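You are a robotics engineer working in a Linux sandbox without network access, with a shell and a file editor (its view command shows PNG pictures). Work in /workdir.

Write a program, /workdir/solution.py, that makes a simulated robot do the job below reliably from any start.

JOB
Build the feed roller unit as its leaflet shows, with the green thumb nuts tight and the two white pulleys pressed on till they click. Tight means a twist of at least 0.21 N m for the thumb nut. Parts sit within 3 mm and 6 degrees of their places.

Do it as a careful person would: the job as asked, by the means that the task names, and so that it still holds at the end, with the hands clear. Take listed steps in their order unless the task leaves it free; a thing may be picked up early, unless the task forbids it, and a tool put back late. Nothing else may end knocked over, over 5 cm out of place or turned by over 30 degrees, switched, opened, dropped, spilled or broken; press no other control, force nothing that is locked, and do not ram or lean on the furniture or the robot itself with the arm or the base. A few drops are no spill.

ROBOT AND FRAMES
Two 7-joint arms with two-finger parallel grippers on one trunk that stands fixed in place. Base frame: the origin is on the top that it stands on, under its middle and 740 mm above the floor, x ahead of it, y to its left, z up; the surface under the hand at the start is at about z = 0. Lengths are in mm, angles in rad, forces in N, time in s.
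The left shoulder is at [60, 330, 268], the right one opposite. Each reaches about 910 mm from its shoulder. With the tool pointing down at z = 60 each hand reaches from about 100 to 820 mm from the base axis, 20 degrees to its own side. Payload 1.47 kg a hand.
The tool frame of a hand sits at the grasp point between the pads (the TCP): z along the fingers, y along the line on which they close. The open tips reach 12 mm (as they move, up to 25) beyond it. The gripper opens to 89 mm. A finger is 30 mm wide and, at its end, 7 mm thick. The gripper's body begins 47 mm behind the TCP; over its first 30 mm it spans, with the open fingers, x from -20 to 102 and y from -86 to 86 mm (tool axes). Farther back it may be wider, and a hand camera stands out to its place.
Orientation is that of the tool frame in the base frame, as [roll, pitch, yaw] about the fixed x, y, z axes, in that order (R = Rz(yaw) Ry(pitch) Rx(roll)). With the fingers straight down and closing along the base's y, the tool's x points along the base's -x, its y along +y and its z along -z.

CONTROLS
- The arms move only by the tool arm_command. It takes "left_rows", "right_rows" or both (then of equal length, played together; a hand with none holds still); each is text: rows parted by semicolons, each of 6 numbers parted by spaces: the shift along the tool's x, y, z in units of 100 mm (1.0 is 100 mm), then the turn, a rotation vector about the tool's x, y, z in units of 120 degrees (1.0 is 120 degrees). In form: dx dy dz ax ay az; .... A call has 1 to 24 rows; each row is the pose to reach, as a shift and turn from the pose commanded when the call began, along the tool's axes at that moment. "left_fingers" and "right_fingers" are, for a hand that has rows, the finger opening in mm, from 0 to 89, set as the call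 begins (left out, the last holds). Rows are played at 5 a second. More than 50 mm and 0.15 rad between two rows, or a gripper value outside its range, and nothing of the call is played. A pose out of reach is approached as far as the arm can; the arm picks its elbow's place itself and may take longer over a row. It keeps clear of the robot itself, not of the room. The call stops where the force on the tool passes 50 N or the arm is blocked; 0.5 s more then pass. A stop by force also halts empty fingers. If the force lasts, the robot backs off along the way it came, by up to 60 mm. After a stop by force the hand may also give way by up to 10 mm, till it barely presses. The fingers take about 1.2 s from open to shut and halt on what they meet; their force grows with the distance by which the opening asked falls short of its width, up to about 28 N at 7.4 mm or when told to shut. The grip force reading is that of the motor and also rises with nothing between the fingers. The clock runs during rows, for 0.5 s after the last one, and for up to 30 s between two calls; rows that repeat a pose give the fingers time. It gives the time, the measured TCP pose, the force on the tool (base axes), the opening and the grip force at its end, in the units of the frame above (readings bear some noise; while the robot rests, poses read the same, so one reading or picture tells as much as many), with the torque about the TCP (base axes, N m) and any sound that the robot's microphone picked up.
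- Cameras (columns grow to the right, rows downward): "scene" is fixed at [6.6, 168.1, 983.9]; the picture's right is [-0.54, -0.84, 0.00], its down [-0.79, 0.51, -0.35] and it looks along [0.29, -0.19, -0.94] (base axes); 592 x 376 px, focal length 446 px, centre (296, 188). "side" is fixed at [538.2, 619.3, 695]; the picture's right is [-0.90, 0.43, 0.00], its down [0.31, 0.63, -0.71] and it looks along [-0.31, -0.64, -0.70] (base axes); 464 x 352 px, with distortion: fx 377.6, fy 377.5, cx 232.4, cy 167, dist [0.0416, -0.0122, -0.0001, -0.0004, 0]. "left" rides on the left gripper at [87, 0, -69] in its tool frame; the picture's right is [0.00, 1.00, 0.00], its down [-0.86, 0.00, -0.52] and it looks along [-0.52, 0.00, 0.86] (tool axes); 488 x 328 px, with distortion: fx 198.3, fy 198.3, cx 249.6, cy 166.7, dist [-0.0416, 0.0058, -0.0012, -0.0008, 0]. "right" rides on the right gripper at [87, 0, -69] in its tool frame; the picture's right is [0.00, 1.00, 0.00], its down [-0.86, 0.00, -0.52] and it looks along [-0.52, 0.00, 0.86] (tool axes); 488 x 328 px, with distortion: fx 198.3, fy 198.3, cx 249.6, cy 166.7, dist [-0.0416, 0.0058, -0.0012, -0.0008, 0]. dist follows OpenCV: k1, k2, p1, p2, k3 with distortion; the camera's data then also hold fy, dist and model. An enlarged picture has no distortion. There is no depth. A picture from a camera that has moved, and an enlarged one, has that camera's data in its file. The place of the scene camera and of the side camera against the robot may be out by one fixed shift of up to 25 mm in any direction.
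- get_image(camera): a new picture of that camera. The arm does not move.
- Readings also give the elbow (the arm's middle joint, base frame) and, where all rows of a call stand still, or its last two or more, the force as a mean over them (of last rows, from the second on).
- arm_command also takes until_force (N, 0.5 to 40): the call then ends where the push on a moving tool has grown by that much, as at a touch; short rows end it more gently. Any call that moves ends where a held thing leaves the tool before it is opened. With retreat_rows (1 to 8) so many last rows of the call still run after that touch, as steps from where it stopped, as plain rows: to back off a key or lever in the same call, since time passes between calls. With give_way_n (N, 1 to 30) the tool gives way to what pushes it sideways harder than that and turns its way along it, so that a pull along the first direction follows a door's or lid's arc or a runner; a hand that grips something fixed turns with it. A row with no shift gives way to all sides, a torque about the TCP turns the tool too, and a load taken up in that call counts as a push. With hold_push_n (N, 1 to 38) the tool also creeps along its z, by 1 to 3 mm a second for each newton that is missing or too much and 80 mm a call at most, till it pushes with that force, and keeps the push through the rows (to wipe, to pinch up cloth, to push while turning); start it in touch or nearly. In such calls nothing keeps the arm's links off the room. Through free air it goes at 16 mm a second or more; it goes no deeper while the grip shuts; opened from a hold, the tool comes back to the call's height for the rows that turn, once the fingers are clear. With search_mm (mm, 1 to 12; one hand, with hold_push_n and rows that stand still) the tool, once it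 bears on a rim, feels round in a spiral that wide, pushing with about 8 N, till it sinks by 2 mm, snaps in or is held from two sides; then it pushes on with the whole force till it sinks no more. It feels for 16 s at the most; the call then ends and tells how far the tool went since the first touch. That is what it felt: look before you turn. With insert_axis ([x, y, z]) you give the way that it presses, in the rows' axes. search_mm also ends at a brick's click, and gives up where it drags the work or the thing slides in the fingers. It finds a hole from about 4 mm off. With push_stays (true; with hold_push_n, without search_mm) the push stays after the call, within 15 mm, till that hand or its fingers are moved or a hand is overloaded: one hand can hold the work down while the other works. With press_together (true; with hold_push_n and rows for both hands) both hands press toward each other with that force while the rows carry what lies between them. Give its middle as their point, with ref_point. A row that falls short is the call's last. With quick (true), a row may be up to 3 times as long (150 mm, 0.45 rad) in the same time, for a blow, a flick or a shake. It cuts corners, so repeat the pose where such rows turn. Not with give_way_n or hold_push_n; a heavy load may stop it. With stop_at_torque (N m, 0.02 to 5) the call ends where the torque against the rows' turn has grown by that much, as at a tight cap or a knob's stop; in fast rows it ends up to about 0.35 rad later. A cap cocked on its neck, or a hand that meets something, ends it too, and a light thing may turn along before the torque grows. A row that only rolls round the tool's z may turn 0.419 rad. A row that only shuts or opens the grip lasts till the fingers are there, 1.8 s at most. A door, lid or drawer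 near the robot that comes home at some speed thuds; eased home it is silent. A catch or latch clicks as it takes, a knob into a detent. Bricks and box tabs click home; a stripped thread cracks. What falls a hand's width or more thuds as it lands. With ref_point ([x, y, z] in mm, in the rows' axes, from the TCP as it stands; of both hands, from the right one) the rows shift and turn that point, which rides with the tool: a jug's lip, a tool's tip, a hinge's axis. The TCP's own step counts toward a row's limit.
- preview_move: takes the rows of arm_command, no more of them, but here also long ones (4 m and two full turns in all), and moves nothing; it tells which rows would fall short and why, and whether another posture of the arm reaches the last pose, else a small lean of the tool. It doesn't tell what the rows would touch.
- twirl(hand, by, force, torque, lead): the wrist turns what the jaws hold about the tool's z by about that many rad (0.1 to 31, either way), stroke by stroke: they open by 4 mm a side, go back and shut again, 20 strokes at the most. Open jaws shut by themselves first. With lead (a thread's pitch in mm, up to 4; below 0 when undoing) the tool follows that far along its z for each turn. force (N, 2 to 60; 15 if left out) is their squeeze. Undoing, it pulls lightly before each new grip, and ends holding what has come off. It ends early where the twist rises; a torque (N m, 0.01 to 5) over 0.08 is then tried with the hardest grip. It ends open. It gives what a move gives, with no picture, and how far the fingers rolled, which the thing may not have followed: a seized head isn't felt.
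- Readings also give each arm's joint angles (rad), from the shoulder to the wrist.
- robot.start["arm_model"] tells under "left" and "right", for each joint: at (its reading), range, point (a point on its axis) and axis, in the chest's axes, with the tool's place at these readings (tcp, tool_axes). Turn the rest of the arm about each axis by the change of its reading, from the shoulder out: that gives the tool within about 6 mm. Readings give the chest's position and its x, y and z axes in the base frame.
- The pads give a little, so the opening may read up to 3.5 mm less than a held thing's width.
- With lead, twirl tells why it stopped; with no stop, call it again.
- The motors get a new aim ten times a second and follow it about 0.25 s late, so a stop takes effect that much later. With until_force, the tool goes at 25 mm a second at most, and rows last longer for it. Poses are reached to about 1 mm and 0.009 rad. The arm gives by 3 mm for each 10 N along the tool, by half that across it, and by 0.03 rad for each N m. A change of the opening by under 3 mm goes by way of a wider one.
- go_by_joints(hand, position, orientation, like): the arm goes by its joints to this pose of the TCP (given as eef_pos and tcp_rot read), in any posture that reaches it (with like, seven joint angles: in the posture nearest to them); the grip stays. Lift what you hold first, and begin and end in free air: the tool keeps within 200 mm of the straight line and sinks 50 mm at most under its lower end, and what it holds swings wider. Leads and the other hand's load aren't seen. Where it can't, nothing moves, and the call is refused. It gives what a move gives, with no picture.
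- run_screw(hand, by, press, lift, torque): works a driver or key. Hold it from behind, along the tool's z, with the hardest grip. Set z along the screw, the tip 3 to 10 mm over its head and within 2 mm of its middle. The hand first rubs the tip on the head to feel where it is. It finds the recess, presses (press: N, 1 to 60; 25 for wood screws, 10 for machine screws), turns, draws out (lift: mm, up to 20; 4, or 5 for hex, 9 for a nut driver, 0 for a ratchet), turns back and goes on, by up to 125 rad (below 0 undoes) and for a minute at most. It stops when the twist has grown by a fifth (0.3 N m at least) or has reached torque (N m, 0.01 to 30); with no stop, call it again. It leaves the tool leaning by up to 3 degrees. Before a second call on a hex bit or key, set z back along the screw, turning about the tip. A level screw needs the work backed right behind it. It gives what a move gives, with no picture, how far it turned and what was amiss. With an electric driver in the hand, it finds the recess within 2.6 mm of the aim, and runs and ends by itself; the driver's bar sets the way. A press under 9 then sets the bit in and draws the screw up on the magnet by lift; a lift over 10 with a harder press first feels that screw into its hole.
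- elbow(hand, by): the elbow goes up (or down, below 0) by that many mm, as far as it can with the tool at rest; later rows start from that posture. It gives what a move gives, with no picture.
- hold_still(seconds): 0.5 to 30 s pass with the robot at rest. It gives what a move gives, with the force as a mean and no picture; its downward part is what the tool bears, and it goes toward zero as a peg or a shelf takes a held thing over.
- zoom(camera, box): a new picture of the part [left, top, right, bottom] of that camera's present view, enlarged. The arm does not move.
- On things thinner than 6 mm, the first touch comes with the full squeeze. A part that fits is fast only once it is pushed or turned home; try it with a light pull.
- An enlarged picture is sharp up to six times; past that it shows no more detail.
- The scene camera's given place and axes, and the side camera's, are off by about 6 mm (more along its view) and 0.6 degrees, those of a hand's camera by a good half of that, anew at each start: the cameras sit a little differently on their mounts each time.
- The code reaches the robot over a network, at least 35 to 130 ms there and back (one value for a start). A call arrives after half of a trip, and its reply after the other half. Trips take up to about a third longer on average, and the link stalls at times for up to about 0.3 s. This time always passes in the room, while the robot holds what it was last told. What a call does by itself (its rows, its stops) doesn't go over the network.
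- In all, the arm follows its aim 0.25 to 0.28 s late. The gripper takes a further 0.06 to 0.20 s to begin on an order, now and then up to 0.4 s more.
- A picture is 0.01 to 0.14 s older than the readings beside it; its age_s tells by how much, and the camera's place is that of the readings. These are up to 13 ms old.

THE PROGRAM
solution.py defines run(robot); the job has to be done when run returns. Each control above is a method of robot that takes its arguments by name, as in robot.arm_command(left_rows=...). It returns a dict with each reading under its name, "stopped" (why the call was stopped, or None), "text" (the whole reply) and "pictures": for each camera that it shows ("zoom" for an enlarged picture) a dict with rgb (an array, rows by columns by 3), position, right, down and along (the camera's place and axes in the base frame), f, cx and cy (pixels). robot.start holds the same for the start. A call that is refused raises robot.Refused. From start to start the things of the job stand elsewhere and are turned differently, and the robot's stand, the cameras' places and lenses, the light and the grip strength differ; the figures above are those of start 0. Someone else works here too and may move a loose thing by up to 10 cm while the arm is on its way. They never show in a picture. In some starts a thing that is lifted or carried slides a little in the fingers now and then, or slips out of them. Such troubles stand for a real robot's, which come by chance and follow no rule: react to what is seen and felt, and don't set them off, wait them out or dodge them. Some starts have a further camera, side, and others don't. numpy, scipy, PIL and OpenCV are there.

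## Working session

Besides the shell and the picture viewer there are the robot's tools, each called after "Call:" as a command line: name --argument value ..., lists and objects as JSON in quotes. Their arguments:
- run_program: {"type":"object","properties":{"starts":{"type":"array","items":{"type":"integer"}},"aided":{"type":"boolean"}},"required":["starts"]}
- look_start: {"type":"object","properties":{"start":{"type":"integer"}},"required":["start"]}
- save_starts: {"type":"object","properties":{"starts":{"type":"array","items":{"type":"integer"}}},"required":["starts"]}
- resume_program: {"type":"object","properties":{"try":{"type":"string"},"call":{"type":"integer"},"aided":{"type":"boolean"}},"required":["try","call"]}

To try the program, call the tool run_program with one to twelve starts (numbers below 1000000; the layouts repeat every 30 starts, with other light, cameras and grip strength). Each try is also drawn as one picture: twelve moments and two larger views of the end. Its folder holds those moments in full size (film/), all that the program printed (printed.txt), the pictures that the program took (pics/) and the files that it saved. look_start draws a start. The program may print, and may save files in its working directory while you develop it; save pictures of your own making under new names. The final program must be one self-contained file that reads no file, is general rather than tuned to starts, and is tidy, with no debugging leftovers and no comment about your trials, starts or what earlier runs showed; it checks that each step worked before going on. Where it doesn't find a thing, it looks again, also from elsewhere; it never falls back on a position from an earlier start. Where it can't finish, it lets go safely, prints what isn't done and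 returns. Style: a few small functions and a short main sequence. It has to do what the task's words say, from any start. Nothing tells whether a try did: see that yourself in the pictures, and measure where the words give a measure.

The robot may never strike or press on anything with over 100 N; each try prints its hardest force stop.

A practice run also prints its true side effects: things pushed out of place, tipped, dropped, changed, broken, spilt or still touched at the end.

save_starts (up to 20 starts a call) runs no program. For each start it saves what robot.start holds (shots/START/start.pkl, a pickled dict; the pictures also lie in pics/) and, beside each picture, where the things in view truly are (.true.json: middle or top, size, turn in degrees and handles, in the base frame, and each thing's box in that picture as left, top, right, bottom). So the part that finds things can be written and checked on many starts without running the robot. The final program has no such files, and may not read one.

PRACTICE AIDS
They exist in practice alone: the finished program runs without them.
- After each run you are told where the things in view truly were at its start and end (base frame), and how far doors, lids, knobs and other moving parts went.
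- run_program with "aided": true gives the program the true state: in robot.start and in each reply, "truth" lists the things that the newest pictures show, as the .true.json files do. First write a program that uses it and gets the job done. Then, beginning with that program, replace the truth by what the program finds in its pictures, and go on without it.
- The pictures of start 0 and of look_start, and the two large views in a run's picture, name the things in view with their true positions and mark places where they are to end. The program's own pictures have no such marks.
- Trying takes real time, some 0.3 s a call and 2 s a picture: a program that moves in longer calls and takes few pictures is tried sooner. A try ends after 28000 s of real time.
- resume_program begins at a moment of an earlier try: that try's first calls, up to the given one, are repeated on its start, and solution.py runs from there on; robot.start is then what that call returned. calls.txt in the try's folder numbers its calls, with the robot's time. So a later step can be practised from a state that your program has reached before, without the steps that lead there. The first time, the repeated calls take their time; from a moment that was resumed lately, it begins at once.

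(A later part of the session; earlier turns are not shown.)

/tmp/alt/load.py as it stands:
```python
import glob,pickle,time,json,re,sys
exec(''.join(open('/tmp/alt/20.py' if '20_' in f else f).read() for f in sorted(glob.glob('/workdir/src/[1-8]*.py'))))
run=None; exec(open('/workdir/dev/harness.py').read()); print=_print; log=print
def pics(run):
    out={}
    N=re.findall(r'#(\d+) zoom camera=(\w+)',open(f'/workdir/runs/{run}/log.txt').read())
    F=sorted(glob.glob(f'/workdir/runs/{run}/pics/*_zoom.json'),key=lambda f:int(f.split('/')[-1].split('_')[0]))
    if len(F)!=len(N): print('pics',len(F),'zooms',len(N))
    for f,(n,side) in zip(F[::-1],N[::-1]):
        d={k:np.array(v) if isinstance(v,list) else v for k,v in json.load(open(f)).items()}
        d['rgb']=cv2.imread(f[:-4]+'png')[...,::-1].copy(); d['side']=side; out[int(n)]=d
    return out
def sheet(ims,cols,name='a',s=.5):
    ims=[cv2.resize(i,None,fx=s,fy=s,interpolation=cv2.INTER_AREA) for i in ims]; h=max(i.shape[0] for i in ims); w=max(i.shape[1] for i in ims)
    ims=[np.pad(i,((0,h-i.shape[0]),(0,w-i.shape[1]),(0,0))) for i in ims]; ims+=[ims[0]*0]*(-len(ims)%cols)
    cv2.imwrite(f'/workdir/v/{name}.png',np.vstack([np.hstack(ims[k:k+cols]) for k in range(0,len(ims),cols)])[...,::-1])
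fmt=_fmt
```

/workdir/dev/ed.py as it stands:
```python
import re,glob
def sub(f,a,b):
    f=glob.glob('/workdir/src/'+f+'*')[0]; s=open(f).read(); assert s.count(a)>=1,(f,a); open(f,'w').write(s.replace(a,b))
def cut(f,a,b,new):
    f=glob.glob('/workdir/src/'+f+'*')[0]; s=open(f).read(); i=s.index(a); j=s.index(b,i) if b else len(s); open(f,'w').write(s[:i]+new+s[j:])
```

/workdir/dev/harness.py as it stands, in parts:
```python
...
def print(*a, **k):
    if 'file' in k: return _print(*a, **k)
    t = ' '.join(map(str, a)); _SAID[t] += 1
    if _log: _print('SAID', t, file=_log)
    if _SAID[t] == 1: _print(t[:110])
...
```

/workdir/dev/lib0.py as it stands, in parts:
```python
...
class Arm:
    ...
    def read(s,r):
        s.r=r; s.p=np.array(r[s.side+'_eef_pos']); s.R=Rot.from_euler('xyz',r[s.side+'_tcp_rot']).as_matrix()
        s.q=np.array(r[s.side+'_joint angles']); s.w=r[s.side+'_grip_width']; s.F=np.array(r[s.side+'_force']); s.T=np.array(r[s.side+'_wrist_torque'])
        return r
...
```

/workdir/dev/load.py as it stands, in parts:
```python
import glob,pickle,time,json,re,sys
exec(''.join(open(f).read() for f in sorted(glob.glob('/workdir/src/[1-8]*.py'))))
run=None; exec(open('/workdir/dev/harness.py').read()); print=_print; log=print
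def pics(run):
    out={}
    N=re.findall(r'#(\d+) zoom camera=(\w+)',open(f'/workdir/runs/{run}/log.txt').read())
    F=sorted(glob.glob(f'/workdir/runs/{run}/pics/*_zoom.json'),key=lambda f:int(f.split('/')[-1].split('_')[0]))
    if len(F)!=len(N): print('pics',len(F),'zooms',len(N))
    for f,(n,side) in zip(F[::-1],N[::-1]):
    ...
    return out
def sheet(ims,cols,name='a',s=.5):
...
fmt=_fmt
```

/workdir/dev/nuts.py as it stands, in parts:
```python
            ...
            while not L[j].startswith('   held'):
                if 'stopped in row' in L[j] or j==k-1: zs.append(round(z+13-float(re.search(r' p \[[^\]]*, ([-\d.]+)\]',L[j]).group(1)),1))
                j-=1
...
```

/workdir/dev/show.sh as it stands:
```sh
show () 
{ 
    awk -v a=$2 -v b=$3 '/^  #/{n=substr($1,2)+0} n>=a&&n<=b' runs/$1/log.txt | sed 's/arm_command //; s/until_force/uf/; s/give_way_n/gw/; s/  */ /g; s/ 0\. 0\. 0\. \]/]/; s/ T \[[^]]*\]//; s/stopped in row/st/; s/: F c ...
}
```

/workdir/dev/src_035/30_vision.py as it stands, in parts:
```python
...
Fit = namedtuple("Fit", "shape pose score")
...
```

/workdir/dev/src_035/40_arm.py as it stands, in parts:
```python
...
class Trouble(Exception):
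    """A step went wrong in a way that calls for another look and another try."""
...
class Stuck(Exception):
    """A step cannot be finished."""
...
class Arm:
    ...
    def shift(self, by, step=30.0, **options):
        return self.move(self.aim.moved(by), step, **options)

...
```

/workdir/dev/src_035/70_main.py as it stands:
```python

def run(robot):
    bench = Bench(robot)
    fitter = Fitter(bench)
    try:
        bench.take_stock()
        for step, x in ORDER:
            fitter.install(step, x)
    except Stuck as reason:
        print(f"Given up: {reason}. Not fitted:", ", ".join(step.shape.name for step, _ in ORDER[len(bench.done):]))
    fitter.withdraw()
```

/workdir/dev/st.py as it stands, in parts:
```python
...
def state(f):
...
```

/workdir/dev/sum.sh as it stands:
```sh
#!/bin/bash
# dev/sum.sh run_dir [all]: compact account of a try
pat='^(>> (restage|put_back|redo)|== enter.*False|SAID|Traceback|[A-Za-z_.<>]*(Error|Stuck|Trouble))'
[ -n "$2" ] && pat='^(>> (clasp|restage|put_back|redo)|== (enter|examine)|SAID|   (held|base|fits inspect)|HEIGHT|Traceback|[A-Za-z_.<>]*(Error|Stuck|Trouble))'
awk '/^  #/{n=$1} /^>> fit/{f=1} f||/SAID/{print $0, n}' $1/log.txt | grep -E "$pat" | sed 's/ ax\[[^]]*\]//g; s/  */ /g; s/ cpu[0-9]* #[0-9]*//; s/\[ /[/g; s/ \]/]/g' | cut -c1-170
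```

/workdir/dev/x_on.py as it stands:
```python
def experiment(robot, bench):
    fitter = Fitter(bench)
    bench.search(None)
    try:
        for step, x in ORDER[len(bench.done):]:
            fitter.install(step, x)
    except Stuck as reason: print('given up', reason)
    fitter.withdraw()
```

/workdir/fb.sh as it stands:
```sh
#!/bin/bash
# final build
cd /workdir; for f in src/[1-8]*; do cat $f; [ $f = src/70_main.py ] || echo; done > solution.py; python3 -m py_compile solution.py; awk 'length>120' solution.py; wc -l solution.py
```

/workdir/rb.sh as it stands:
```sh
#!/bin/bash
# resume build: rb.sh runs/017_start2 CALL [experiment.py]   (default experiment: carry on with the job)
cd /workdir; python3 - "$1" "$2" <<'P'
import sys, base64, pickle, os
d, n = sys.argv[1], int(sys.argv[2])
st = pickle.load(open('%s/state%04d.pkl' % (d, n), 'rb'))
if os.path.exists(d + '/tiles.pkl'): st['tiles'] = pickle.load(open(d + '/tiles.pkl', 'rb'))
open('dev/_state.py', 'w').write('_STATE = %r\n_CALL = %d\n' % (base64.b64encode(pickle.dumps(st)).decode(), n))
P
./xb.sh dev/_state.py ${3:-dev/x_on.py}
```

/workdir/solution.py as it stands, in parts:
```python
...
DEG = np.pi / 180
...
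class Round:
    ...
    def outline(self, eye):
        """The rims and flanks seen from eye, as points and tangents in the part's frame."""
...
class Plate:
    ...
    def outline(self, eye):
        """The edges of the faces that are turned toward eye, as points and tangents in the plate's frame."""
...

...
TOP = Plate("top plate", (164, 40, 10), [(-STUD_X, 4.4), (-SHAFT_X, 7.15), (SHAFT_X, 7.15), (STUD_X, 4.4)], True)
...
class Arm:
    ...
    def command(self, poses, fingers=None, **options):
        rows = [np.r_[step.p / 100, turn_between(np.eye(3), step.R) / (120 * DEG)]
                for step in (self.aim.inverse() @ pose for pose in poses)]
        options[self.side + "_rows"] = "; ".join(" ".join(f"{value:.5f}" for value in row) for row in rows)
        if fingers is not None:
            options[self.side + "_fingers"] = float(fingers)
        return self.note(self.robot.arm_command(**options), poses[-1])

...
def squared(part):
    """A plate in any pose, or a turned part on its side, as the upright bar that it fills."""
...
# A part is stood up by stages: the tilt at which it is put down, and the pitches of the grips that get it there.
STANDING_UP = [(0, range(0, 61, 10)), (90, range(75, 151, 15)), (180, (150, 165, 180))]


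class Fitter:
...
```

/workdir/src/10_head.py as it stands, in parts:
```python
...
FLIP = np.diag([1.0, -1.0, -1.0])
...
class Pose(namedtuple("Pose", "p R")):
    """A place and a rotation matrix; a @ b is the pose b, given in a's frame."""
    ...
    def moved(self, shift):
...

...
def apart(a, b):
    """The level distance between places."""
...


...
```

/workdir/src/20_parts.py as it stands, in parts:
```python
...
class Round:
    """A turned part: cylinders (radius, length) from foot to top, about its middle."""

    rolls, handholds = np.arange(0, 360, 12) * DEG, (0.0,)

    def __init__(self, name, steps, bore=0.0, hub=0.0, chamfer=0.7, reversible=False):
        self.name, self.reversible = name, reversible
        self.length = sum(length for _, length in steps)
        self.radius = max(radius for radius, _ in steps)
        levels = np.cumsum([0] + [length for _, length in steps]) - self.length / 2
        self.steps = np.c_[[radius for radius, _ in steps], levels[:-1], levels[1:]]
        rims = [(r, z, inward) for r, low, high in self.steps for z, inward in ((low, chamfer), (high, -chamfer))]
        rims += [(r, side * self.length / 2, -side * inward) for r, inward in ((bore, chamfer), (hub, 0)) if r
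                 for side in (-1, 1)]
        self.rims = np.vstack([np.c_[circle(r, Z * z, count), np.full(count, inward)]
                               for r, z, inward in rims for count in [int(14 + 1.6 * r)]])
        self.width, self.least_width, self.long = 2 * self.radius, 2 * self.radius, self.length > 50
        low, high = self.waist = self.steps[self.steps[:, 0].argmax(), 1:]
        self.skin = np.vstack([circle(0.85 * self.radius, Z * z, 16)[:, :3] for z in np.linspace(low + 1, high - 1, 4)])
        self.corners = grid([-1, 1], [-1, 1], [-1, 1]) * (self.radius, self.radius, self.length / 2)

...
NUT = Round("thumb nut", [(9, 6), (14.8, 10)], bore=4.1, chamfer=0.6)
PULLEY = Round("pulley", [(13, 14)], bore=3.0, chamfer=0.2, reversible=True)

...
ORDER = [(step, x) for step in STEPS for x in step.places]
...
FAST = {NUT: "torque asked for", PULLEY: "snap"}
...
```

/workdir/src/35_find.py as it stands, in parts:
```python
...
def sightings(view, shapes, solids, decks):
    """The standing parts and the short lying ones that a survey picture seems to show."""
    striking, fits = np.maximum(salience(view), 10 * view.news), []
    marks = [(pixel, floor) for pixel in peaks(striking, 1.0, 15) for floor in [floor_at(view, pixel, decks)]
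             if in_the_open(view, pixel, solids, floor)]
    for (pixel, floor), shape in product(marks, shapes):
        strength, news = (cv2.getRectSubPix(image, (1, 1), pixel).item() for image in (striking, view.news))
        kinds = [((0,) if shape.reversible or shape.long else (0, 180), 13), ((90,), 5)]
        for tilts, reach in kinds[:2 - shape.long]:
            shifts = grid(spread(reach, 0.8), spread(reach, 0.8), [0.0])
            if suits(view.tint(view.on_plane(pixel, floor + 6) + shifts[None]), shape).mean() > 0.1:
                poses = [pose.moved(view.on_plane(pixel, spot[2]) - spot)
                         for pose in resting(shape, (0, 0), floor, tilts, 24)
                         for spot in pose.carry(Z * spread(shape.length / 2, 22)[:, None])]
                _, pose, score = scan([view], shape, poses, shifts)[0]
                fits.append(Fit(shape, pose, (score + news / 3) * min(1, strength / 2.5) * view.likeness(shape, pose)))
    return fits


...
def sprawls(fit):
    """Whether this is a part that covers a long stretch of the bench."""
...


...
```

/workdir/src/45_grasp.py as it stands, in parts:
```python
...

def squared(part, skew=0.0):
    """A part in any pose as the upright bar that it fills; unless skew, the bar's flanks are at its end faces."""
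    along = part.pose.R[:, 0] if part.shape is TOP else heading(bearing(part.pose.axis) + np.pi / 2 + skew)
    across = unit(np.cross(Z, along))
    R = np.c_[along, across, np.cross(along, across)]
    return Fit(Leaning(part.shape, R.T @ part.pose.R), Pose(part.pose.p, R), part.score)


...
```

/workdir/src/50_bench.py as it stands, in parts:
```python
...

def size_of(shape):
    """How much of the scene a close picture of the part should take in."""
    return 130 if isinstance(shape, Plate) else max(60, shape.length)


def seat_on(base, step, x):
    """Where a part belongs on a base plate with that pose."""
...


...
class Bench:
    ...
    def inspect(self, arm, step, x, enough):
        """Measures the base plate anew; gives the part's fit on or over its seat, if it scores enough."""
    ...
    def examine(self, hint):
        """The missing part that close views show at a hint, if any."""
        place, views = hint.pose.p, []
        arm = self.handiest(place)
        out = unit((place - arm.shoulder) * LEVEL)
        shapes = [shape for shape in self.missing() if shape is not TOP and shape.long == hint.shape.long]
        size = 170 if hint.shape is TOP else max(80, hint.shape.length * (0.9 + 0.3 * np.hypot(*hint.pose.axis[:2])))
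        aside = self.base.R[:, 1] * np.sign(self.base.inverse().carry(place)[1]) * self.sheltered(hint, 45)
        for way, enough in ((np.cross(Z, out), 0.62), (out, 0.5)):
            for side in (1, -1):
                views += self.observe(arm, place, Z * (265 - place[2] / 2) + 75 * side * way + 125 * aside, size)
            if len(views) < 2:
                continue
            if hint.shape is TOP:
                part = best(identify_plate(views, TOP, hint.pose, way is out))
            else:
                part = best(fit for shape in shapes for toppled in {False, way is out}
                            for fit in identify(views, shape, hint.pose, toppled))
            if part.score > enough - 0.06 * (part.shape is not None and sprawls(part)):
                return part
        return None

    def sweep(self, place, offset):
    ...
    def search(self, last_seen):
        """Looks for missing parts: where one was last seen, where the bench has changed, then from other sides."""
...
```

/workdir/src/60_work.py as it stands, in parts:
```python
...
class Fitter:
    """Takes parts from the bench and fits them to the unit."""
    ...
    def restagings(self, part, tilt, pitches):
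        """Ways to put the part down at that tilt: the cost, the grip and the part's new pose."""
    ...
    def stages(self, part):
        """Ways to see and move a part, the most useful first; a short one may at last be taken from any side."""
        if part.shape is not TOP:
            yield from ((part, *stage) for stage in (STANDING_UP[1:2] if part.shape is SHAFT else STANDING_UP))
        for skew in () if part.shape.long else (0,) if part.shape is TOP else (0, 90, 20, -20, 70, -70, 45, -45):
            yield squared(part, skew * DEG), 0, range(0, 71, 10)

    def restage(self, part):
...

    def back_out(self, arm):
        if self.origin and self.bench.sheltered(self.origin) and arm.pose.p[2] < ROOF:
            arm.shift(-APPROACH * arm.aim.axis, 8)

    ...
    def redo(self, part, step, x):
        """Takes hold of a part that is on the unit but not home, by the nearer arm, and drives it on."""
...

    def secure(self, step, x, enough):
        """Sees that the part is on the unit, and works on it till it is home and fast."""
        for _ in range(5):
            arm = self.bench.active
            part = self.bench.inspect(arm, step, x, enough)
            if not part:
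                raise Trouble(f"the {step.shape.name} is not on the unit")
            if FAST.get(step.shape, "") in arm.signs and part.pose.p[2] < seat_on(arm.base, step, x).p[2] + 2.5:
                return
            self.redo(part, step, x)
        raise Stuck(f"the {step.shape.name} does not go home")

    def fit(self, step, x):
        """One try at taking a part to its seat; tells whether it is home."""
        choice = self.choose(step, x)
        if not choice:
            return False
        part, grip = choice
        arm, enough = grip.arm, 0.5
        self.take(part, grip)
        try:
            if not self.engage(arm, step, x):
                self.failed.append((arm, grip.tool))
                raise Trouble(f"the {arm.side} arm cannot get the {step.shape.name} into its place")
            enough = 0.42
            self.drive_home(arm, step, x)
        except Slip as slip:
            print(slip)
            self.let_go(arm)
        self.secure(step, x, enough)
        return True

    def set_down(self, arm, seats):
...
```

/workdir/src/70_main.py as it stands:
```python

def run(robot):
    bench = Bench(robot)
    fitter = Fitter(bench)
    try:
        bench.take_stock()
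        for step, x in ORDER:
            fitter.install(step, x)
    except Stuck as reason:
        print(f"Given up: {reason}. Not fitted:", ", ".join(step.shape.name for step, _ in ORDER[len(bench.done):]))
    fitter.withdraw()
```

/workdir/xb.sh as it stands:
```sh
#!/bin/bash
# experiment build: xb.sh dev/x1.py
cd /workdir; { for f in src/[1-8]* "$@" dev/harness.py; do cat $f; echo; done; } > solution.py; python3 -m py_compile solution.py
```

```bash
cd /workdir/dev; python3 - <<'E'
from st import *
ims=[]
for s,N in {93:(1319,1433,1447),60:(1383,1466,1479),99:(1253,1441,1454),112:(1046,1177,1191)}.items():
    P=pics(f'037_start{s}')
    for n in N:
        m=max(k for k in P if k<=n); ims.append(P[m]['rgb'][40:290,100:388])
sheet(ims,6,s=.9)
E
grep -n -i "pulley" /workdir/shots/0/pics/*scene.true.json | head -3; ls /workdir/v | head -80 | tr '\n' ' '
```

```text
018_start0.png 018_start2.png 018_start24.png 018_start3.png a.png b.png c.png d.png e.png ends035.png f.png foot84.png foot86.png leaf.png scenes0.png scenes1.png scenes2.png scenes3.png scenes4.png 
```

View /workdir/v/a.png

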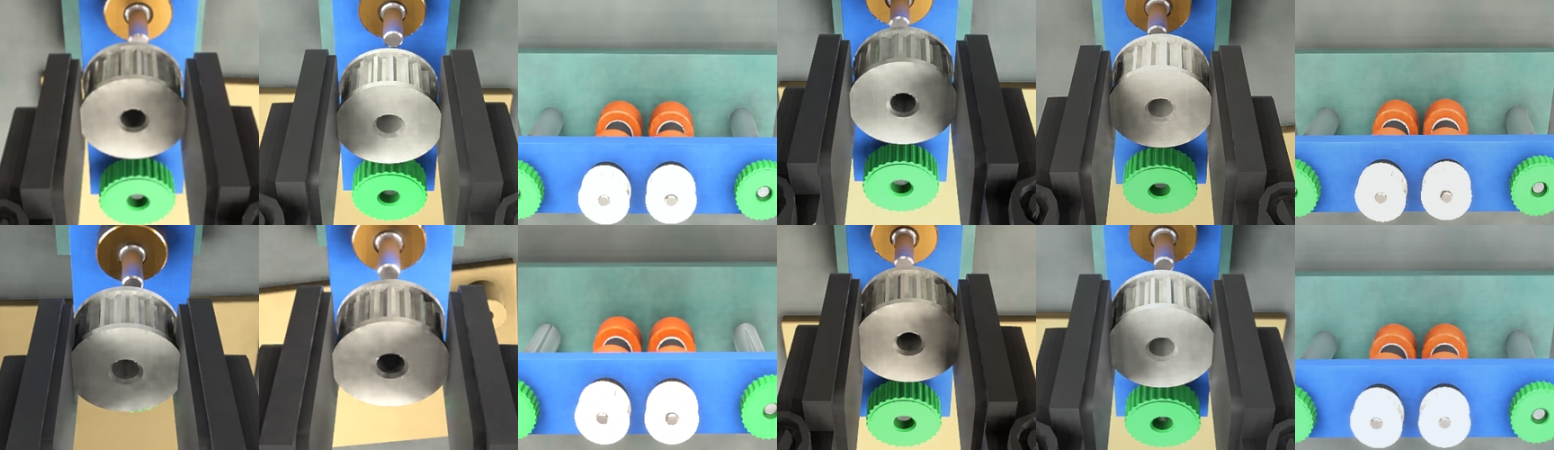

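```bash
cd /workdir; python3 - <<'E'
import glob,re,os
from collections import Counter
C=Counter()
for L in sorted(glob.glob('runs/0[1-3]*/log.txt')):
    ev=[]
    for l in open(L):
        if 'SAID' in l and 'pulley' in l and ('injected' in l or 'slipped' in l): ev.append('drop'+('T' if 'True' in l else ''))
        if l.startswith('>> restage pulley'): ev.append('re'+re.search(r' t(\d+)/',l).group(1))
        if l.startswith('>> redo pulley'): ev.append('redo')
        if 'until_force=30' in l:
            if ev and ev!=['redo']: print(L[5:-8],ev,'SNAP' if 'snap' in l else '-----')
            elif not ev: C['snap' in l]+=1
            ev=[]
print(C)
E
```

```text
021_start3 ['re0'] SNAP
021_start3 ['re0'] SNAP
021_start4 ['re0'] SNAP
021_start6 ['re0'] SNAP
025_start32 ['re0'] SNAP
025_start37 ['re0'] SNAP
025_start42 ['re0'] SNAP
030_start43 ['re0'] SNAP
030_start43 ['re0'] SNAP
030_start48 ['re0'] SNAP
030_start49 ['re0'] SNAP
030_start58 ['re31'] SNAP
031_start62 ['re0'] SNAP
031_start67 ['re0'] SNAP
031_start72 ['re0'] SNAP
033_start62 ['re0'] SNAP
033_start76 ['re0'] SNAP
036_start67 ['drop', 'drop', 're0'] SNAP
036_start72 ['re0'] SNAP
036_start86 ['re0', 'drop', 'drop', 're0', 'drop', 'drop'] SNAP
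037_start103 ['re0', 'dropT', 'drop', 're87', 're0'] SNAP
037_start105 ['dropT', 're90'] -----
037_start112 ['drop'] SNAP
037_start112 ['re90', 'drop', 're0'] SNAP
037_start60 ['dropT', 're23'] SNAP
037_start60 ['drop'] -----
037_start72 ['drop', 're0'] SNAP
037_start72 ['re0', 'dropT', 're88'] SNAP
037_start93 ['re0', 'drop', 're0'] SNAP
037_start93 ['drop', 're90'] -----
037_start96 ['drop', 're0', 're0', 're0', 're0'] SNAP
037_start98 ['dropT'] SNAP
037_start98 ['re90', 're91', 'drop'] SNAP
037_start99 ['drop'] SNAP
037_start99 ['re90', 're90', 're88', 'drop', 're0'] -----
Counter({True: 78})
```

```bash
cd /workdir; for s in 95 103 96; do echo "--- $s"; dev/sum.sh runs/037_start$s all | grep -v "base\|held\|HEIGHT\|fits insp\|on purpose\|not on the unit" | tac | sed '/injected drop/q' | tac | cut -c1-120 | head -7; done; echo; grep -n "passed its limit" runs/037_start61/log.txt | cut -c1-200; dev/sum.sh runs/037_start61 all | grep -v "base\|HEIGHT\|fits insp\|on purpose\|not on the unit" | sed -n '/injected drop/,$p' | grep "clasp\|SAID\|restage" | cut -c1-150 | head -24
```

```text
--- 95
SAID injected drop thumb nut False [-45. 36. 0.] #627
== examine nut [241.1 174.7 14.6] t0/-24 s0.62 -> None #658
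== examine nut [263.5 694.2 18.8] t90/0 s0.28 -> nut [280.4 694.1 8.2] t0/102 s0.71 #741
== enter left [261.2 475. 147.] 13.00 -> True #777
SAID Given up: no thumb nut is to be found. Not fitted: thumb nut, bronze bush, bronze bush, pulley, pulley #946
SAID done 14 calls 948 clock 1771.8 real 1927 cpu 166 #948
--- 103
SAID injected drop pulley False [38. 34. 0.] #1449
== examine pulley [400.7 529.7 6.4] t0/-134 s0.88 -> None #1482
== examine pulley [126.2 686.9 17.] t90/30 s0.30 -> None #1498
== examine pulley [244.8 556.4 22.] t0/0 s0.99 -> pulley [245.3 556.8 22.4] t0/10 s0.87 #1507
>> restage pulley [245.3 556.8 22.4] t0/10 s0.87 #1507
>> restage pulley [245.3 556.8 22.4] t0/10 s0.87 #1507
SAID there is no way to take the pulley #1507
--- 96
SAID injected drop pulley False [-27. 34. 0.] #1263
== examine pulley [330.7 141.3 14.2] t0/28 s0.87 -> None #1295
== examine pulley [264.5 -135.3 27.9] t90/0 s0.35 -> None #1317
== examine pulley [254. -133.3 21.9] t0/0 s0.68 -> pulley [253.8 -133.2 22.5] t0/-155 s0.77 #1324
>> restage pulley [253.8 -133.2 22.5] t0/-155 s0.77 #1324
>> restage pulley [253.8 -133.2 22.5] t0/-155 s0.77 #1324
>> restage pulley [173.3 -471.4 6.1] t0/14 s0.79 #1324

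2109:  #1496 go_by_joints hand=right position=[ 361.84 -340.64  213.77] orientation=[3.14 0.   1.31] -> t2986 p [310.9, -174.1, 254.0] F [0.1, 0.3, 5.0] T [0.01, 0.08, -0.03] w 0.1 21.9 stopped: F pas
SAID injected drop thumb nut False [37. -36. 0.] #675
>> restage nut [123.1 -506.9 7.9] t0/117 s0.70 #715
>> clasp nut [123.1 -506.9 7.9] t0/117 s0.70 grip 2.4 right pitch 10 tool [124.3 -510.5 32.5] tilt 10 yaw -72 held [0.5 0. 24.9] #715
SAID the thumb nut is not in the fingers #723
>> restage nut [69.4 -458.2 7.3] t0/-28 s0.71 #742
>> clasp nut [69.4 -458.2 7.3] t0/-28 s0.71 grip 2.6 right pitch 30 tool [69.4 -458.8 35.3] tilt 30 yaw -84 held [13.5 0. 24.5] #742
>> clasp nut [140.8 -89.2 8.1] t0/-9 s0.75 grip 1.7 right pitch 0 tool [140.8 -89.2 33.] tilt 0 yaw -180 held [0. 0. 24.9] #766
>> restage nut [332.6 -150. 7.1] t180/-177 s0.78 #801
>> clasp nut [332.6 -150. 7.1] t180/-177 s0.78 grip 6.6 right pitch 120 tool [341.2 -159.6 27.7] tilt 60 yaw 132 held [-11.4 0. 21.4] #801
>> restage nut [401. -209.1 14.5] t90/99 s0.62 #832
>> clasp nut [401. -209.1 14.5] t90/99 s0.62 grip 4.5 right pitch 30 tool [397.7 -188.5 29.4] tilt 60 yaw -81 held [-2.5 0. 25.5] #832
>> clasp nut [138.9 -90.8 7.8] t0/-32 s0.71 grip 2.5 left pitch 0 tool [138.9 -90.8 32.7] tilt 0 yaw -120 held [0. 0. 24.9] #857
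SAID injected drop thumb nut False [60. 36. 0.] #872
>> restage nut [207.6 -234.3 15.3] t89/-137 s0.65 #932
>> clasp nut [207.6 -234.3 15.3] t0/0 s0.65 grip 8.3 right pitch 50 tool [200.8 -227.1 44.5] tilt 50 yaw 133 held [16. 0. 26.3] #932
SAID the thumb nut slipped out of the fingers #943
>> restage nut [154.6 2.3 7.8] t180/121 s0.79 #952
>> clasp nut [154.6 2.3 7.8] t180/121 s0.79 grip 5.4 right pitch 120 tool [167.5 2.3 28.4] tilt 60 yaw -180 held [-11.4 0. 21.4] #952
>> restage nut [401.4 -208. 15.1] t89/95 s0.63 #983
>> clasp nut [401.4 -208. 15.1] t89/95 s0.63 grip 4.6 right pitch 30 tool [399.6 -186.3 28.5] tilt 59 yaw -85 held [-0.5 0. 25.5] #983
>> clasp nut [140.8 -89.8 7.5] t0/103 s0.77 grip 2.5 left pitch 0 tool [140.8 -89.8 32.4] tilt 0 yaw 12 held [0. 0. 24.9] #1008
>> clasp bush [430.7 -39.1 9.6] t0/152 s0.86 grip 3.2 left pitch 0 tool [430.7 -39.1 36.5] tilt 0 yaw 0 held [0. 0. 27.] #1051
SAID injected drop bronze bush True [50. -9. 0.] #1064
>> restage bush [276.3 -159.8 124.6] t88/-70 s0.61 #1109
```

```bash
cd /workdir; . dev/show.sh; show 037_start61 1489 1501 | grep "^ #" | sed 's/ F \[[^]]*\]//; s/position=//; s/orientation=//; s/go_by_joints hand=/go /'| cut -c1-160; grep "#1496 " runs/037_start61/log.txt | cut -c190-600;  dev/sum.sh runs/037_start61 all | grep -v "base\|HEIGHT\|fits insp\|on purpose\|not on the unit" | tail -9 | cut -c1-140; python3 - <<'E'
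import cv2,numpy as np
ims=[cv2.imread(f'runs/037_start{s}/film.png')[600:,:640] for s in (95,61)]
cv2.imwrite('v/a.png',np.hstack(ims))
E
```

```text
 #1489 zoom camera=right box=[196 127 301 198]
 #1490 uf=6 right_rows=3:[ 1.33 -0.23 29.97] -> t2976 p [383.8, -332.6, 67.1] w 30.0 0.1 
 #1491 uf=6 right_rows=4:[ 0.72 0. 19.99] -> t2977 p [382.0, -331.5, 46.6] w 30.0 0.1 
 #1492 right_rows=1:[0. 0. 0. 0. 0. 0.] right_fingers=0.0 -> t2979 p [382.1, -331.5, 46.7] w 23.7 28.0 
 #1493 right_rows=4:[ -0.9 0.03 -24.98] -> t2980 p [382.7, -331.6, 72.1] w 23.7 27.9 
 #1494 right_rows=6:[ -5.46 0.17 -152.25] -> t2982 p [381.6, -331.2, 224.1] w 23.2 27.4 
 #1495 go right [142.47 -89. 224.29] [3.14 0.17 0.35] -> t2984 p [216.6, -109.7, 226.3] w 0.1 21.8 stopped: the hel
 #1496 go right [ 361.84 -340.64 213.77] [3.14 0. 1.31] -> t2986 p [310.9, -174.1, 254.0] w 0.1 21.9 stopped: F pass
 #1497 go right [ 384.15 -343.4 212.95] [3.14 0. 1.57] -> t2988 p [384.4, -344.0, 212.9] w 0.1 22.3 
 #1498 right_rows=1:[0. 0. 7.15] -> t2989 p [384.1, -343.3, 205.6] w 0.1 22.1 
 #1499 zoom camera=right box=[203 84 295 146]
 #1500 go right [ 404.01 -323.95 205.8 ] [ 3.14 0. -1.83] -> t2994 p [404.3, -324.1, 205.9] w 0.1 21.9 
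 #1501 zoom camera=right box=[218 82 310 144]
 F passed its limit at 61 N (the readings are from after the stop); the commanded pose is now the meas {'stopped (right hand)': 'the force on the tool passed its limit at 61 N (the readings are from after the stop); the commanded pose is now the measured one'}
== examine bush [352.1 -332.6 15.] t90/0 s0.30 -> None #1523
== examine bush [282.3 -113.7 123.7] t90/30 s0.41 -> None #1533
== examine bush [373. -249.3 13.2] t0/0 s0.30 -> None #1543
== examine bush [443.2 -381.9 15.] t90/105 s0.40 -> None #1553
== examine bush [357.2 -371.8 13.2] t0/0 s0.36 -> None #1585
Traceback (most recent call last): #1590
RuntimeError: time cap #1590
SAID RuntimeError: time cap #1590
SAID done 16 calls 1591 clock 3206.1 real 3901 cpu 382 #1590
```

View /workdir/v/a.png

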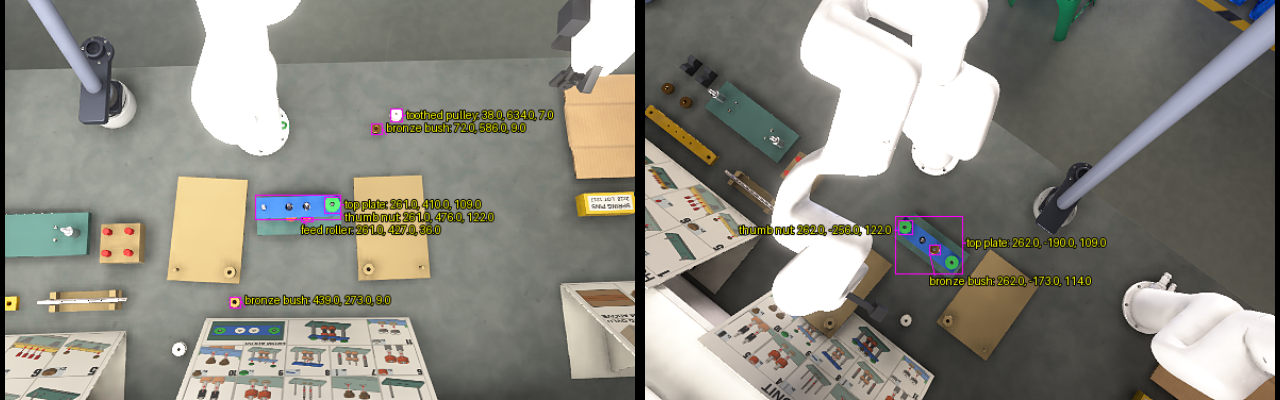

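```bash
cd /workdir; grep "go_by_joints.*passed its limit" runs/0[1-3]*/log.txt | cut -c1-215; grep "#149[4-7] " runs/037_start61/log.txt | sed 's/.*-> //' | cut -c1-420; grep ">> clasp" runs/037_start61/log.txt | tail -1
cd dev; python3 - <<'E'
from ed import *
sub('20','''    """A turned part: cylinders (radius, length) from foot to top, about its middle."""
''','''    """A turned part: cylinders (radius, length) from foot to top, about its middle.

    A symmetric one looks the same from both ends; a reversible one may also be fitted either way up.
    """
''')
sub('20','self.name, self.reversible = name, reversible','self.name, self.symmetric, self.reversible = name, len(steps) == 1, reversible')
sub('20','bore=3.0, chamfer=0.2, reversible=True)','bore=3.0, chamfer=0.2)')
sub('30','shape.reversible','shape.symmetric')
sub('35','shape.reversible','shape.symmetric')
sub('50','''def size_of(shape):''','''def upended(part):
    return part._replace(pose=part.pose @ Pose(0 * X, FLIP))


def size_of(shape):''')
sub('50','''        """The missing part that close views show at a hint, if any."""''','''        """The missing part that close views show at a hint, if any; the hint tells a pulley's ends apart."""''')
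sub('50','''sprawls(part)):
                return part
''','''sprawls(part)):
                opposed = part.shape is hint.shape is PULLEY and part.pose.axis @ hint.pose.axis < -0.5
                return upended(part) if opposed else part
''')
cut('60','    def secure(','    def fit(','''    def secure(self, step, x, enough):
        """Works on the part on the unit till it is home and fast; tells whether it is.

        A pulley that is down on its seat and still does not click is noted as a loose part, upside down.
        """
        for retries in range(5):
            arm = self.bench.active
            part = self.bench.inspect(arm, step, x, enough)
            if not part:
                raise Trouble(f"the {step.shape.name} is not on the unit")
            down = part.pose.p[2] < seat_on(arm.base, step, x).p[2] + 2.5
            if down and FAST.get(step.shape, "") in arm.signs:
                return True
            if down and retries and step.shape is PULLEY:
                self.bench.loose.append(upended(part))
                return False
            self.redo(part, step, x)
        raise Stuck(f"the {step.shape.name} does not go home")

''')
sub('60','''        self.secure(step, x, enough)
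        return True
''','''        return self.secure(step, x, enough)
''')
E
cat > t_flip.py <<'E'
from st import *
for s in (105,93,60,99,95,103,61,72,96):
  for n in (17,18):
    b=state(f'037_start{s}'); b.done=ORDER[:n]; b.loose=[]
    part=upended(Fit(PULLEY,seat_on(b.base,*ORDER[n]).moved(-Z*.5),1)); b.loose.append(part); F=Fitter(b)
    for j,(form,tl,pitches) in enumerate(F.stages(part)):
        o=F.restagings(form,tl,pitches)
        if o: break
    print(s,n,j,len(o),o and fmt(min(o,key=lambda x:x[0])[1]))
E
python3 t_flip.py; grep -n reversible ../src/*
```

```text
runs/037_start61/log.txt:  #1496 go_by_joints hand=right position=[ 361.84 -340.64  213.77] orientation=[3.14 0.   1.31] -> t2986 p [310.9, -174.1, 254.0] F [0.1, 0.3, 5.0] T [0.01, 0.08, -0.03] w 0.1 21.9 stopped: 
t2982 p [381.6, -331.2, 224.1] F [0.3, -1.1, -4.0] T [0.13, -0.07, -0.05] w 23.2 27.4  
t2984 p [216.6, -109.7, 226.3] F [0.1, -0.4, 0.6] T [0.05, 0.05, 0.0] w 0.1 21.8 stopped: the held thing left the tool; the commanded pose is now the measured one {'stopped (right hand)': 'the held thing left the tool; the commanded pose is now the measured one'}
t2986 p [310.9, -174.1, 254.0] F [0.1, 0.3, 5.0] T [0.01, 0.08, -0.03] w 0.1 21.9 stopped: F passed its limit at 61 N (the readings are from after the stop); the commanded pose is now the meas {'stopped (right hand)': 'the force on the tool passed its limit at 61 N (the readings are from after the stop); the commanded pose is now the measured one'}
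t2988 p [384.4, -344.0, 212.9] F [0.2, -0.2, -0.7] T [0.02, -0.02, -0.01] w 0.1 22.3  
>> clasp bush [ 382.9 -332.3   20. ] t8/-171 s0.52 grip 5.0 right pitch 10 tool [ 383.1 -332.2   46.9] tilt 2 yaw 10 held [ 0.8  0.  26.9]
105 17 1 78 grip 3.1 right pitch -150 tool [261.   37.2 149.5] tilt 30 yaw 90 held [ 2.   0.  22.1]
105 18 1 77 grip 3.7 right pitch -150 tool [261.    3.2 149.5] tilt 30 yaw 90 held [ 2.   0.  22.1]
93 17 1 81 grip 3.3 left pitch -150 tool [212.3 117.3 149.5] tilt 30 yaw -90 held [ 2.   0.  22.1]
93 18 1 139 grip 3.9 left pitch -120 tool [212.4  79.6 153.1] tilt 60 yaw -90 held [14.   0.  23.1]
60 17 1 100 grip 3.6 right pitch -150 tool [261.   36.7 150.3] tilt 30 yaw 90 held [ 2.   0.  22.1]
60 18 1 131 grip 3.9 left pitch -120 tool [261.3 -19.7 153.9] tilt 60 yaw -90 held [14.   0.  23.1]
99 17 1 214 grip 3.8 left pitch -150 tool [211.6 168.4 150.3] tilt 30 yaw -90 held [ 2.   0.  22.1]
99 18 1 261 grip 3.9 right pitch 120 tool [211.7 130.7 153.8] tilt 60 yaw 90 held [-14.    0.   23.1]
95 17 1 298 grip 3.9 left pitch -120 tool [259.5 440.6 151.3] tilt 60 yaw 102 held [12.   0.  23.1]
95 18 1 372 grip 3.9 left pitch -120 tool [262.5 379.9 153.1] tilt 60 yaw -90 held [14.   0.  23.1]
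103 17 1 223 grip 3.9 left pitch -120 tool [262.7 541.7 151.5] tilt 60 yaw 78 held [12.   0.  23.1]
103 18 1 282 grip 4.2 left pitch -120 tool [263.  481.3 153.2] tilt 60 yaw -78 held [14.   0.  23.1]
61 17 1 143 grip 3.1 right pitch -150 tool [ 260.  -163.6  149.4] tilt 30 yaw 90 held [ 2.   0.  22.1]
61 18 1 159 grip 4.1 right pitch -120 tool [ 262.7 -219.6  152.9] tilt 60 yaw -78 held [14.   0.  23.1]
72 17 1 77 grip 3.1 right pitch -150 tool [262.5 -15.1 149.9] tilt 30 yaw 90 held [ 2.   0.  22.1]
72 18 1 74 grip 3.7 right pitch -150 tool [262.5 -49.1 149.9] tilt 30 yaw 90 held [ 2.   0.  22.1]
96 17 1 88 grip 3.1 right pitch -150 tool [260.4 -64.6 149.6] tilt 30 yaw 90 held [ 2.   0.  22.1]
96 18 1 58 grip 3.6 right pitch -135 tool [ 260.4 -100.   154.3] tilt 45 yaw 90 held [12.   0.  23.1]
../src/20_parts.py:6:    A symmetric one looks the same from both ends; a reversible one may also be fitted either way up.
../src/20_parts.py:11:    def __init__(self, name, steps, bore=0.0, hub=0.0, chamfer=0.7, reversible=False):
../src/20_parts.py:12:        self.name, self.symmetric, self.reversible = name, len(steps) == 1, reversible
../src/20_parts.py:62:    rolls, handholds, reversible, long = (0.0, np.pi), spread(36, 9), True, False
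../src/20_parts.py:90:    handholds, reversible, slant = (0.0,), False, np.eye(3)
../src/20_parts.py:125:ROLLER = Round("feed roller", [(15, 22)], bore=5.2, hub=9.5, chamfer=1.0, reversible=True)
../src/20_parts.py:126:SLEEVE = Round("short sleeve", [(9, 30)], bore=5.2, reversible=True)
../src/20_parts.py:127:PILLAR = Round("long pillar", [(8, 88)], bore=4.3, reversible=True)
../src/45_grasp.py:56:    ends = [np.eye(3), FLIP][:1 + shape.reversible]
../src/60_work.py:42:        if (abs(rise) if shape.reversible else rise) < 0.995 and not (shape.long or shape is TOP):
```

```bash
cd /workdir; cat > dev/x_flip.py <<'E'
_PRACTICE = True
_back = Fitter.back_out
def _pull(self, arm):
    if arm.load and arm.pose.p[2] > 130:
        free = arm.shift(Z * 6, 1, until_force=6)
        print('light pull: free', free)
        if not free: raise Stuck('pulley is fast')
    _back(self, arm)
Fitter.back_out = _pull
E
cat dev/x_on.py >> dev/x_flip.py; ./rb.sh runs/037_start105 1180 dev/x_flip.py
```

```text
(no output)
```

Call:
resume_program --try "037_start105" --call 1180

```text
start 105: the program crashed; ended at 2533 s after 155 calls; force stops 0; side effects: none; picture: runs/038_start105/film.png
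truly, at the start (base frame, mm): bronze bush middle [338.0, 81.0, 9.0], turned -146.0 degrees; roller shaft middle [382.0, 152.0, 75.0], turned 90.0 degrees; feed roller middle [501.0, 241.0, 11.0], turned -62.0 degrees; feed roller middle [157.0, 87.0, 11.0], turned 55.0 degrees; short sleeve middle [163.0, 240.0, 9.0], turned 95.0 degrees; long pillar middle [382.0, 264.0, 52.0], turned 90.0 degrees; bronze bush middle [325.0, 267.0, 17.0], turned -39.0 degrees; bronze bush middle [362.0, -83.0, 9.0], turned -86.0 degrees; roller shaft middle [382.0, -132.0, 75.0], turned 90.0 degrees; feed roller middle [159.0, -83.0, 11.0], turned 179.0 degrees; feed roller middle [148.0, -165.0, 11.0], turned -146.0 degrees; short sleeve middle [335.0, -24.0, 15.0], turned 115.0 degrees; long pillar middle [382.0, -244.0, 52.0], turned 90.0 degrees; bronze bush middle [103.0, -223.0, 9.0], turned 156.0 degrees; top plate middle [409.0, 23.0, 5.0], turned -107.0 degrees; thumb nut middle [265.0, 357.0, 8.0], turned -128.0 degrees
truly, at the end (base frame, mm): bronze bush middle [261.0, -6.0, 16.0], turned 125.0 degrees; roller shaft middle [262.0, -7.0, 73.0], turned 13.0 degrees; feed roller middle [261.0, 27.0, 88.0], turned 113.0 degrees; feed roller middle [261.0, 27.0, 36.0], turned 56.0 degrees; short sleeve middle [262.0, -7.0, 62.0], turned -122.0 degrees; long pillar middle [261.0, 76.0, 60.0], turned -48.0 degrees; bronze bush middle [261.0, 27.0, 16.0], turned -179.0 degrees; bronze bush middle [262.0, -7.0, 114.0], turned -176.0 degrees; roller shaft middle [261.0, 27.0, 73.0], turned -75.0 degrees; feed roller middle [262.0, -7.0, 36.0], turned 133.0 degrees; feed roller middle [262.0, -7.0, 88.0], turned 88.0 degrees; short sleeve middle [261.0, 27.0, 62.0],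 turned -34.0 degrees; long pillar middle [262.0, -56.0, 60.0], turned -23.0 degrees; bronze bush middle [261.0, 27.0, 114.0], turned -142.0 degrees; top plate middle [261.0, 10.0, 109.0], turned 90.0 degrees; thumb nut middle [262.0, -56.0, 122.0], turned 82.0 degrees
light pull: free True
done 19 calls 1335 clock 2532.6 real 318 cpu 24
Traceback (most recent call last):
  File "solution.py", line 1895, in run
    if '_PRACTICE' in globals(): raise RuntimeError('practice build, not for delivery')
                                 ^^^^^^^^^^^^^^^^^^^^^^^^^^^^^^^^^^^^^^^^^^^^^^^^^^^^^^
RuntimeError: practice build, not for delivery
```

```bash
cd /workdir; cp dev/final_035.py solution.py; grep -h "until_force=30\|^>> restage\|^>> redo\|light pull" runs/038_start105/log.txt | sed 's/arm_command //; s/_rows=[0-9]*:\[[^]]*\]//; s/until_force=30 -> t[0-9]*//; s/ T \[[^]]*\]//; s/stopped in row/st/; s/: F changed by as much[^{]*//' | cut -c1-150; for s in 93 60 72 96 98 99 103 105 112; do grep -h "^>> restage" runs/037_start$s/log.txt; done | wc -l; grep -h -B3 "cannot get over" runs/037_start{103,72,96}/log.txt | grep -v "^!!" | sed 's/ F \[[^]]*\]//; s/ T \[[^]]*\]//' | cut -c1-200 | head -12
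```

```text
  #1197 until_force=30 right -> t2311 p [262.0, 28.9, 152.3] F [-4.2, -6.8, 20.2] w 24.3 28.1  
>> redo pulley [262.   26.5 130.3] t1/87 s0.79 pulley 17.00
  #1217 until_force=30 left -> t2342 p [261.9, 27.0, 153.1] F [-3.3, 7.6, 23.1] w 24.0 28.3  
>> restage pulley [260.8  27.8 130.3] t179/172 s0.81
SAID light pull: free True
  #1274 until_force=30 left -> t2435 p [261.7, 25.9, 152.8] F [-5.0, 7.2, 22.5] w 24.1 27.1  {'heard': 'snap'}
>> restage pulley [381.8  51.4  10.2] t90/82 s0.63
  #1324 until_force=30 left -> t2515 p [262.0, -7.7, 153.0] F [-5.4, 7.9, 24.5] w 23.9 27.8  {'heard': 'snap'}
135
  #1104 go_by_joints hand=left position=[-72.77 597.59 180.27] orientation=[-3.14 -0.4   0.88] -> t2126 p [-72.8, 597.8, 180.1] w 42.7 0.0  
  #1105 arm_command left_rows=6:[110.88  -0.06  46.88   0.02  38.34   0.  ] -> t2128 p [3.1, 692.4, 180.3] w 42.7 0.0  
  #1106 arm_command left_rows=9:[-95.15 129.41  37.48   0.     0.     0.  ] -> t2131 p [70.8, 624.7, 105.8] w 42.7 0.0  {'left hand out of reach, approached as far as the arm can': "row 7 (row 7: the 
SAID the left arm cannot get over the bronze bush
--
  #1194 go_by_joints hand=left position=[244.29 229.06 232.92] orientation=[ 2.95 -0.35 -0.86] -> t2258 p [244.3, 228.6, 232.3] w 42.9 0.1  
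  #1195 arm_command left_rows=6:[ 99.85  51.76  47.55 -18.03  34.79  -0.  ] -> t2261 p [268.4, 108.9, 232.6] w 42.9 0.1  
  #1196 arm_command left_rows=9:[-133.81  -69.36   79.8     0.      0.      0.  ] -> t2262 p [268.3, 108.8, 232.5] w 42.9 0.0  {'left hand out of reach, approached as far as the arm can': "row 1 (row 
SAID the left arm cannot get over the bronze bush
--
  #360 go_by_joints hand=right position=[ 110. -810.  400.] orientation=[-3.14  0.   -1.4 ] -> t597 p [111.0, -809.7, 399.7] w 38.8 0.1  
  #361 go_by_joints hand=left position=[ 236.22 -278.37  350.8 ] orientation=[ 3.14 -0.    0.42] -> t602 p [236.4, -279.3, 351.2] w 46.6 0.1  
```

```bash
cd /workdir/dev; python3 - <<'E'
from ed import *
sub('60','''        for skew in () if part.shape.long else (0,) if part.shape is TOP else (0, 90, 20, -20, 70, -70, 45, -45):
            yield squared(part, skew * DEG), 0, range(0, 71, 10)
''','''        if not part.shape.long:
            for skew in SKEWS[:1] if part.shape is TOP else SKEWS:
                yield squared(part, skew * DEG), 0, range(0, 71, 10)
''')
sub('60','''(180, (150, 165, 180))]
''','''(180, (150, 165, 180))]
SKEWS = (0, 90, 20, -20, 70, -70, 45, -45)
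''')
sub('45','def squared(part, skew=0.0):','def squared(part, skew):')
sub('60','down = part.pose.p[2] <','down = FAST[PULLEY] in arm.signs or part.pose.p[2] <')
sub('60','''    def back_out(self, arm):
''','''    def back_out(self, arm):
        """Draws the hand back along its fingers if it has reached under the top plate."""
''')
E
python3 - <<'E'
import glob,numpy as np
old={};new={}
exec(open('/workdir/dev/final_035.py').read(),old)
exec(''.join(open(f).read() for f in sorted(glob.glob('/workdir/src/[1-8]*.py'))),new)
rng=np.random.default_rng(0); worst=0
for k in range(300):
    R=old['leaning'](rng.uniform(0,7),rng.uniform(-.2,.2))@old['spin'](old['X']*rng.uniform(-3.2,3.2))
    a=old['squared'](old['Fit'](old['TOP'],old['Pose'](np.zeros(3),R),1)); b=new['squared'](new['Fit'](new['TOP'],new['Pose'](np.zeros(3),R),1),0)
    eye=np.array([30,50,200.])
    worst=max(worst,abs(a.shape.size-b.shape.size).max(),abs(np.subtract(a.shape.waist,b.shape.waist)).max(),abs(a.shape.slant-b.shape.slant).max(),abs(a.pose.R-b.pose.R).max(),abs(np.sort(a.shape.outline(eye)[0],0)-np.sort(b.shape.outline(eye)[0],0)).max())
print('largest difference',worst)
E
cd ..; ./fb.sh; cp solution.py dev/final_039.py; wc -l solution.py; awk 'length>120' solution.py; python3 -m pyflakes solution.py 2>&1 | head; grep -n "open(\|_PRACTICE\|log(" solution.py | grep -v "np.log\|in_the_open"; diff dev/final_035.py solution.py | grep -c '^[<>]'
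```

```text
largest difference 4.200728653813712e-11
1743 solution.py
1743 solution.py
python3.13: No module named pyflakes
186
```

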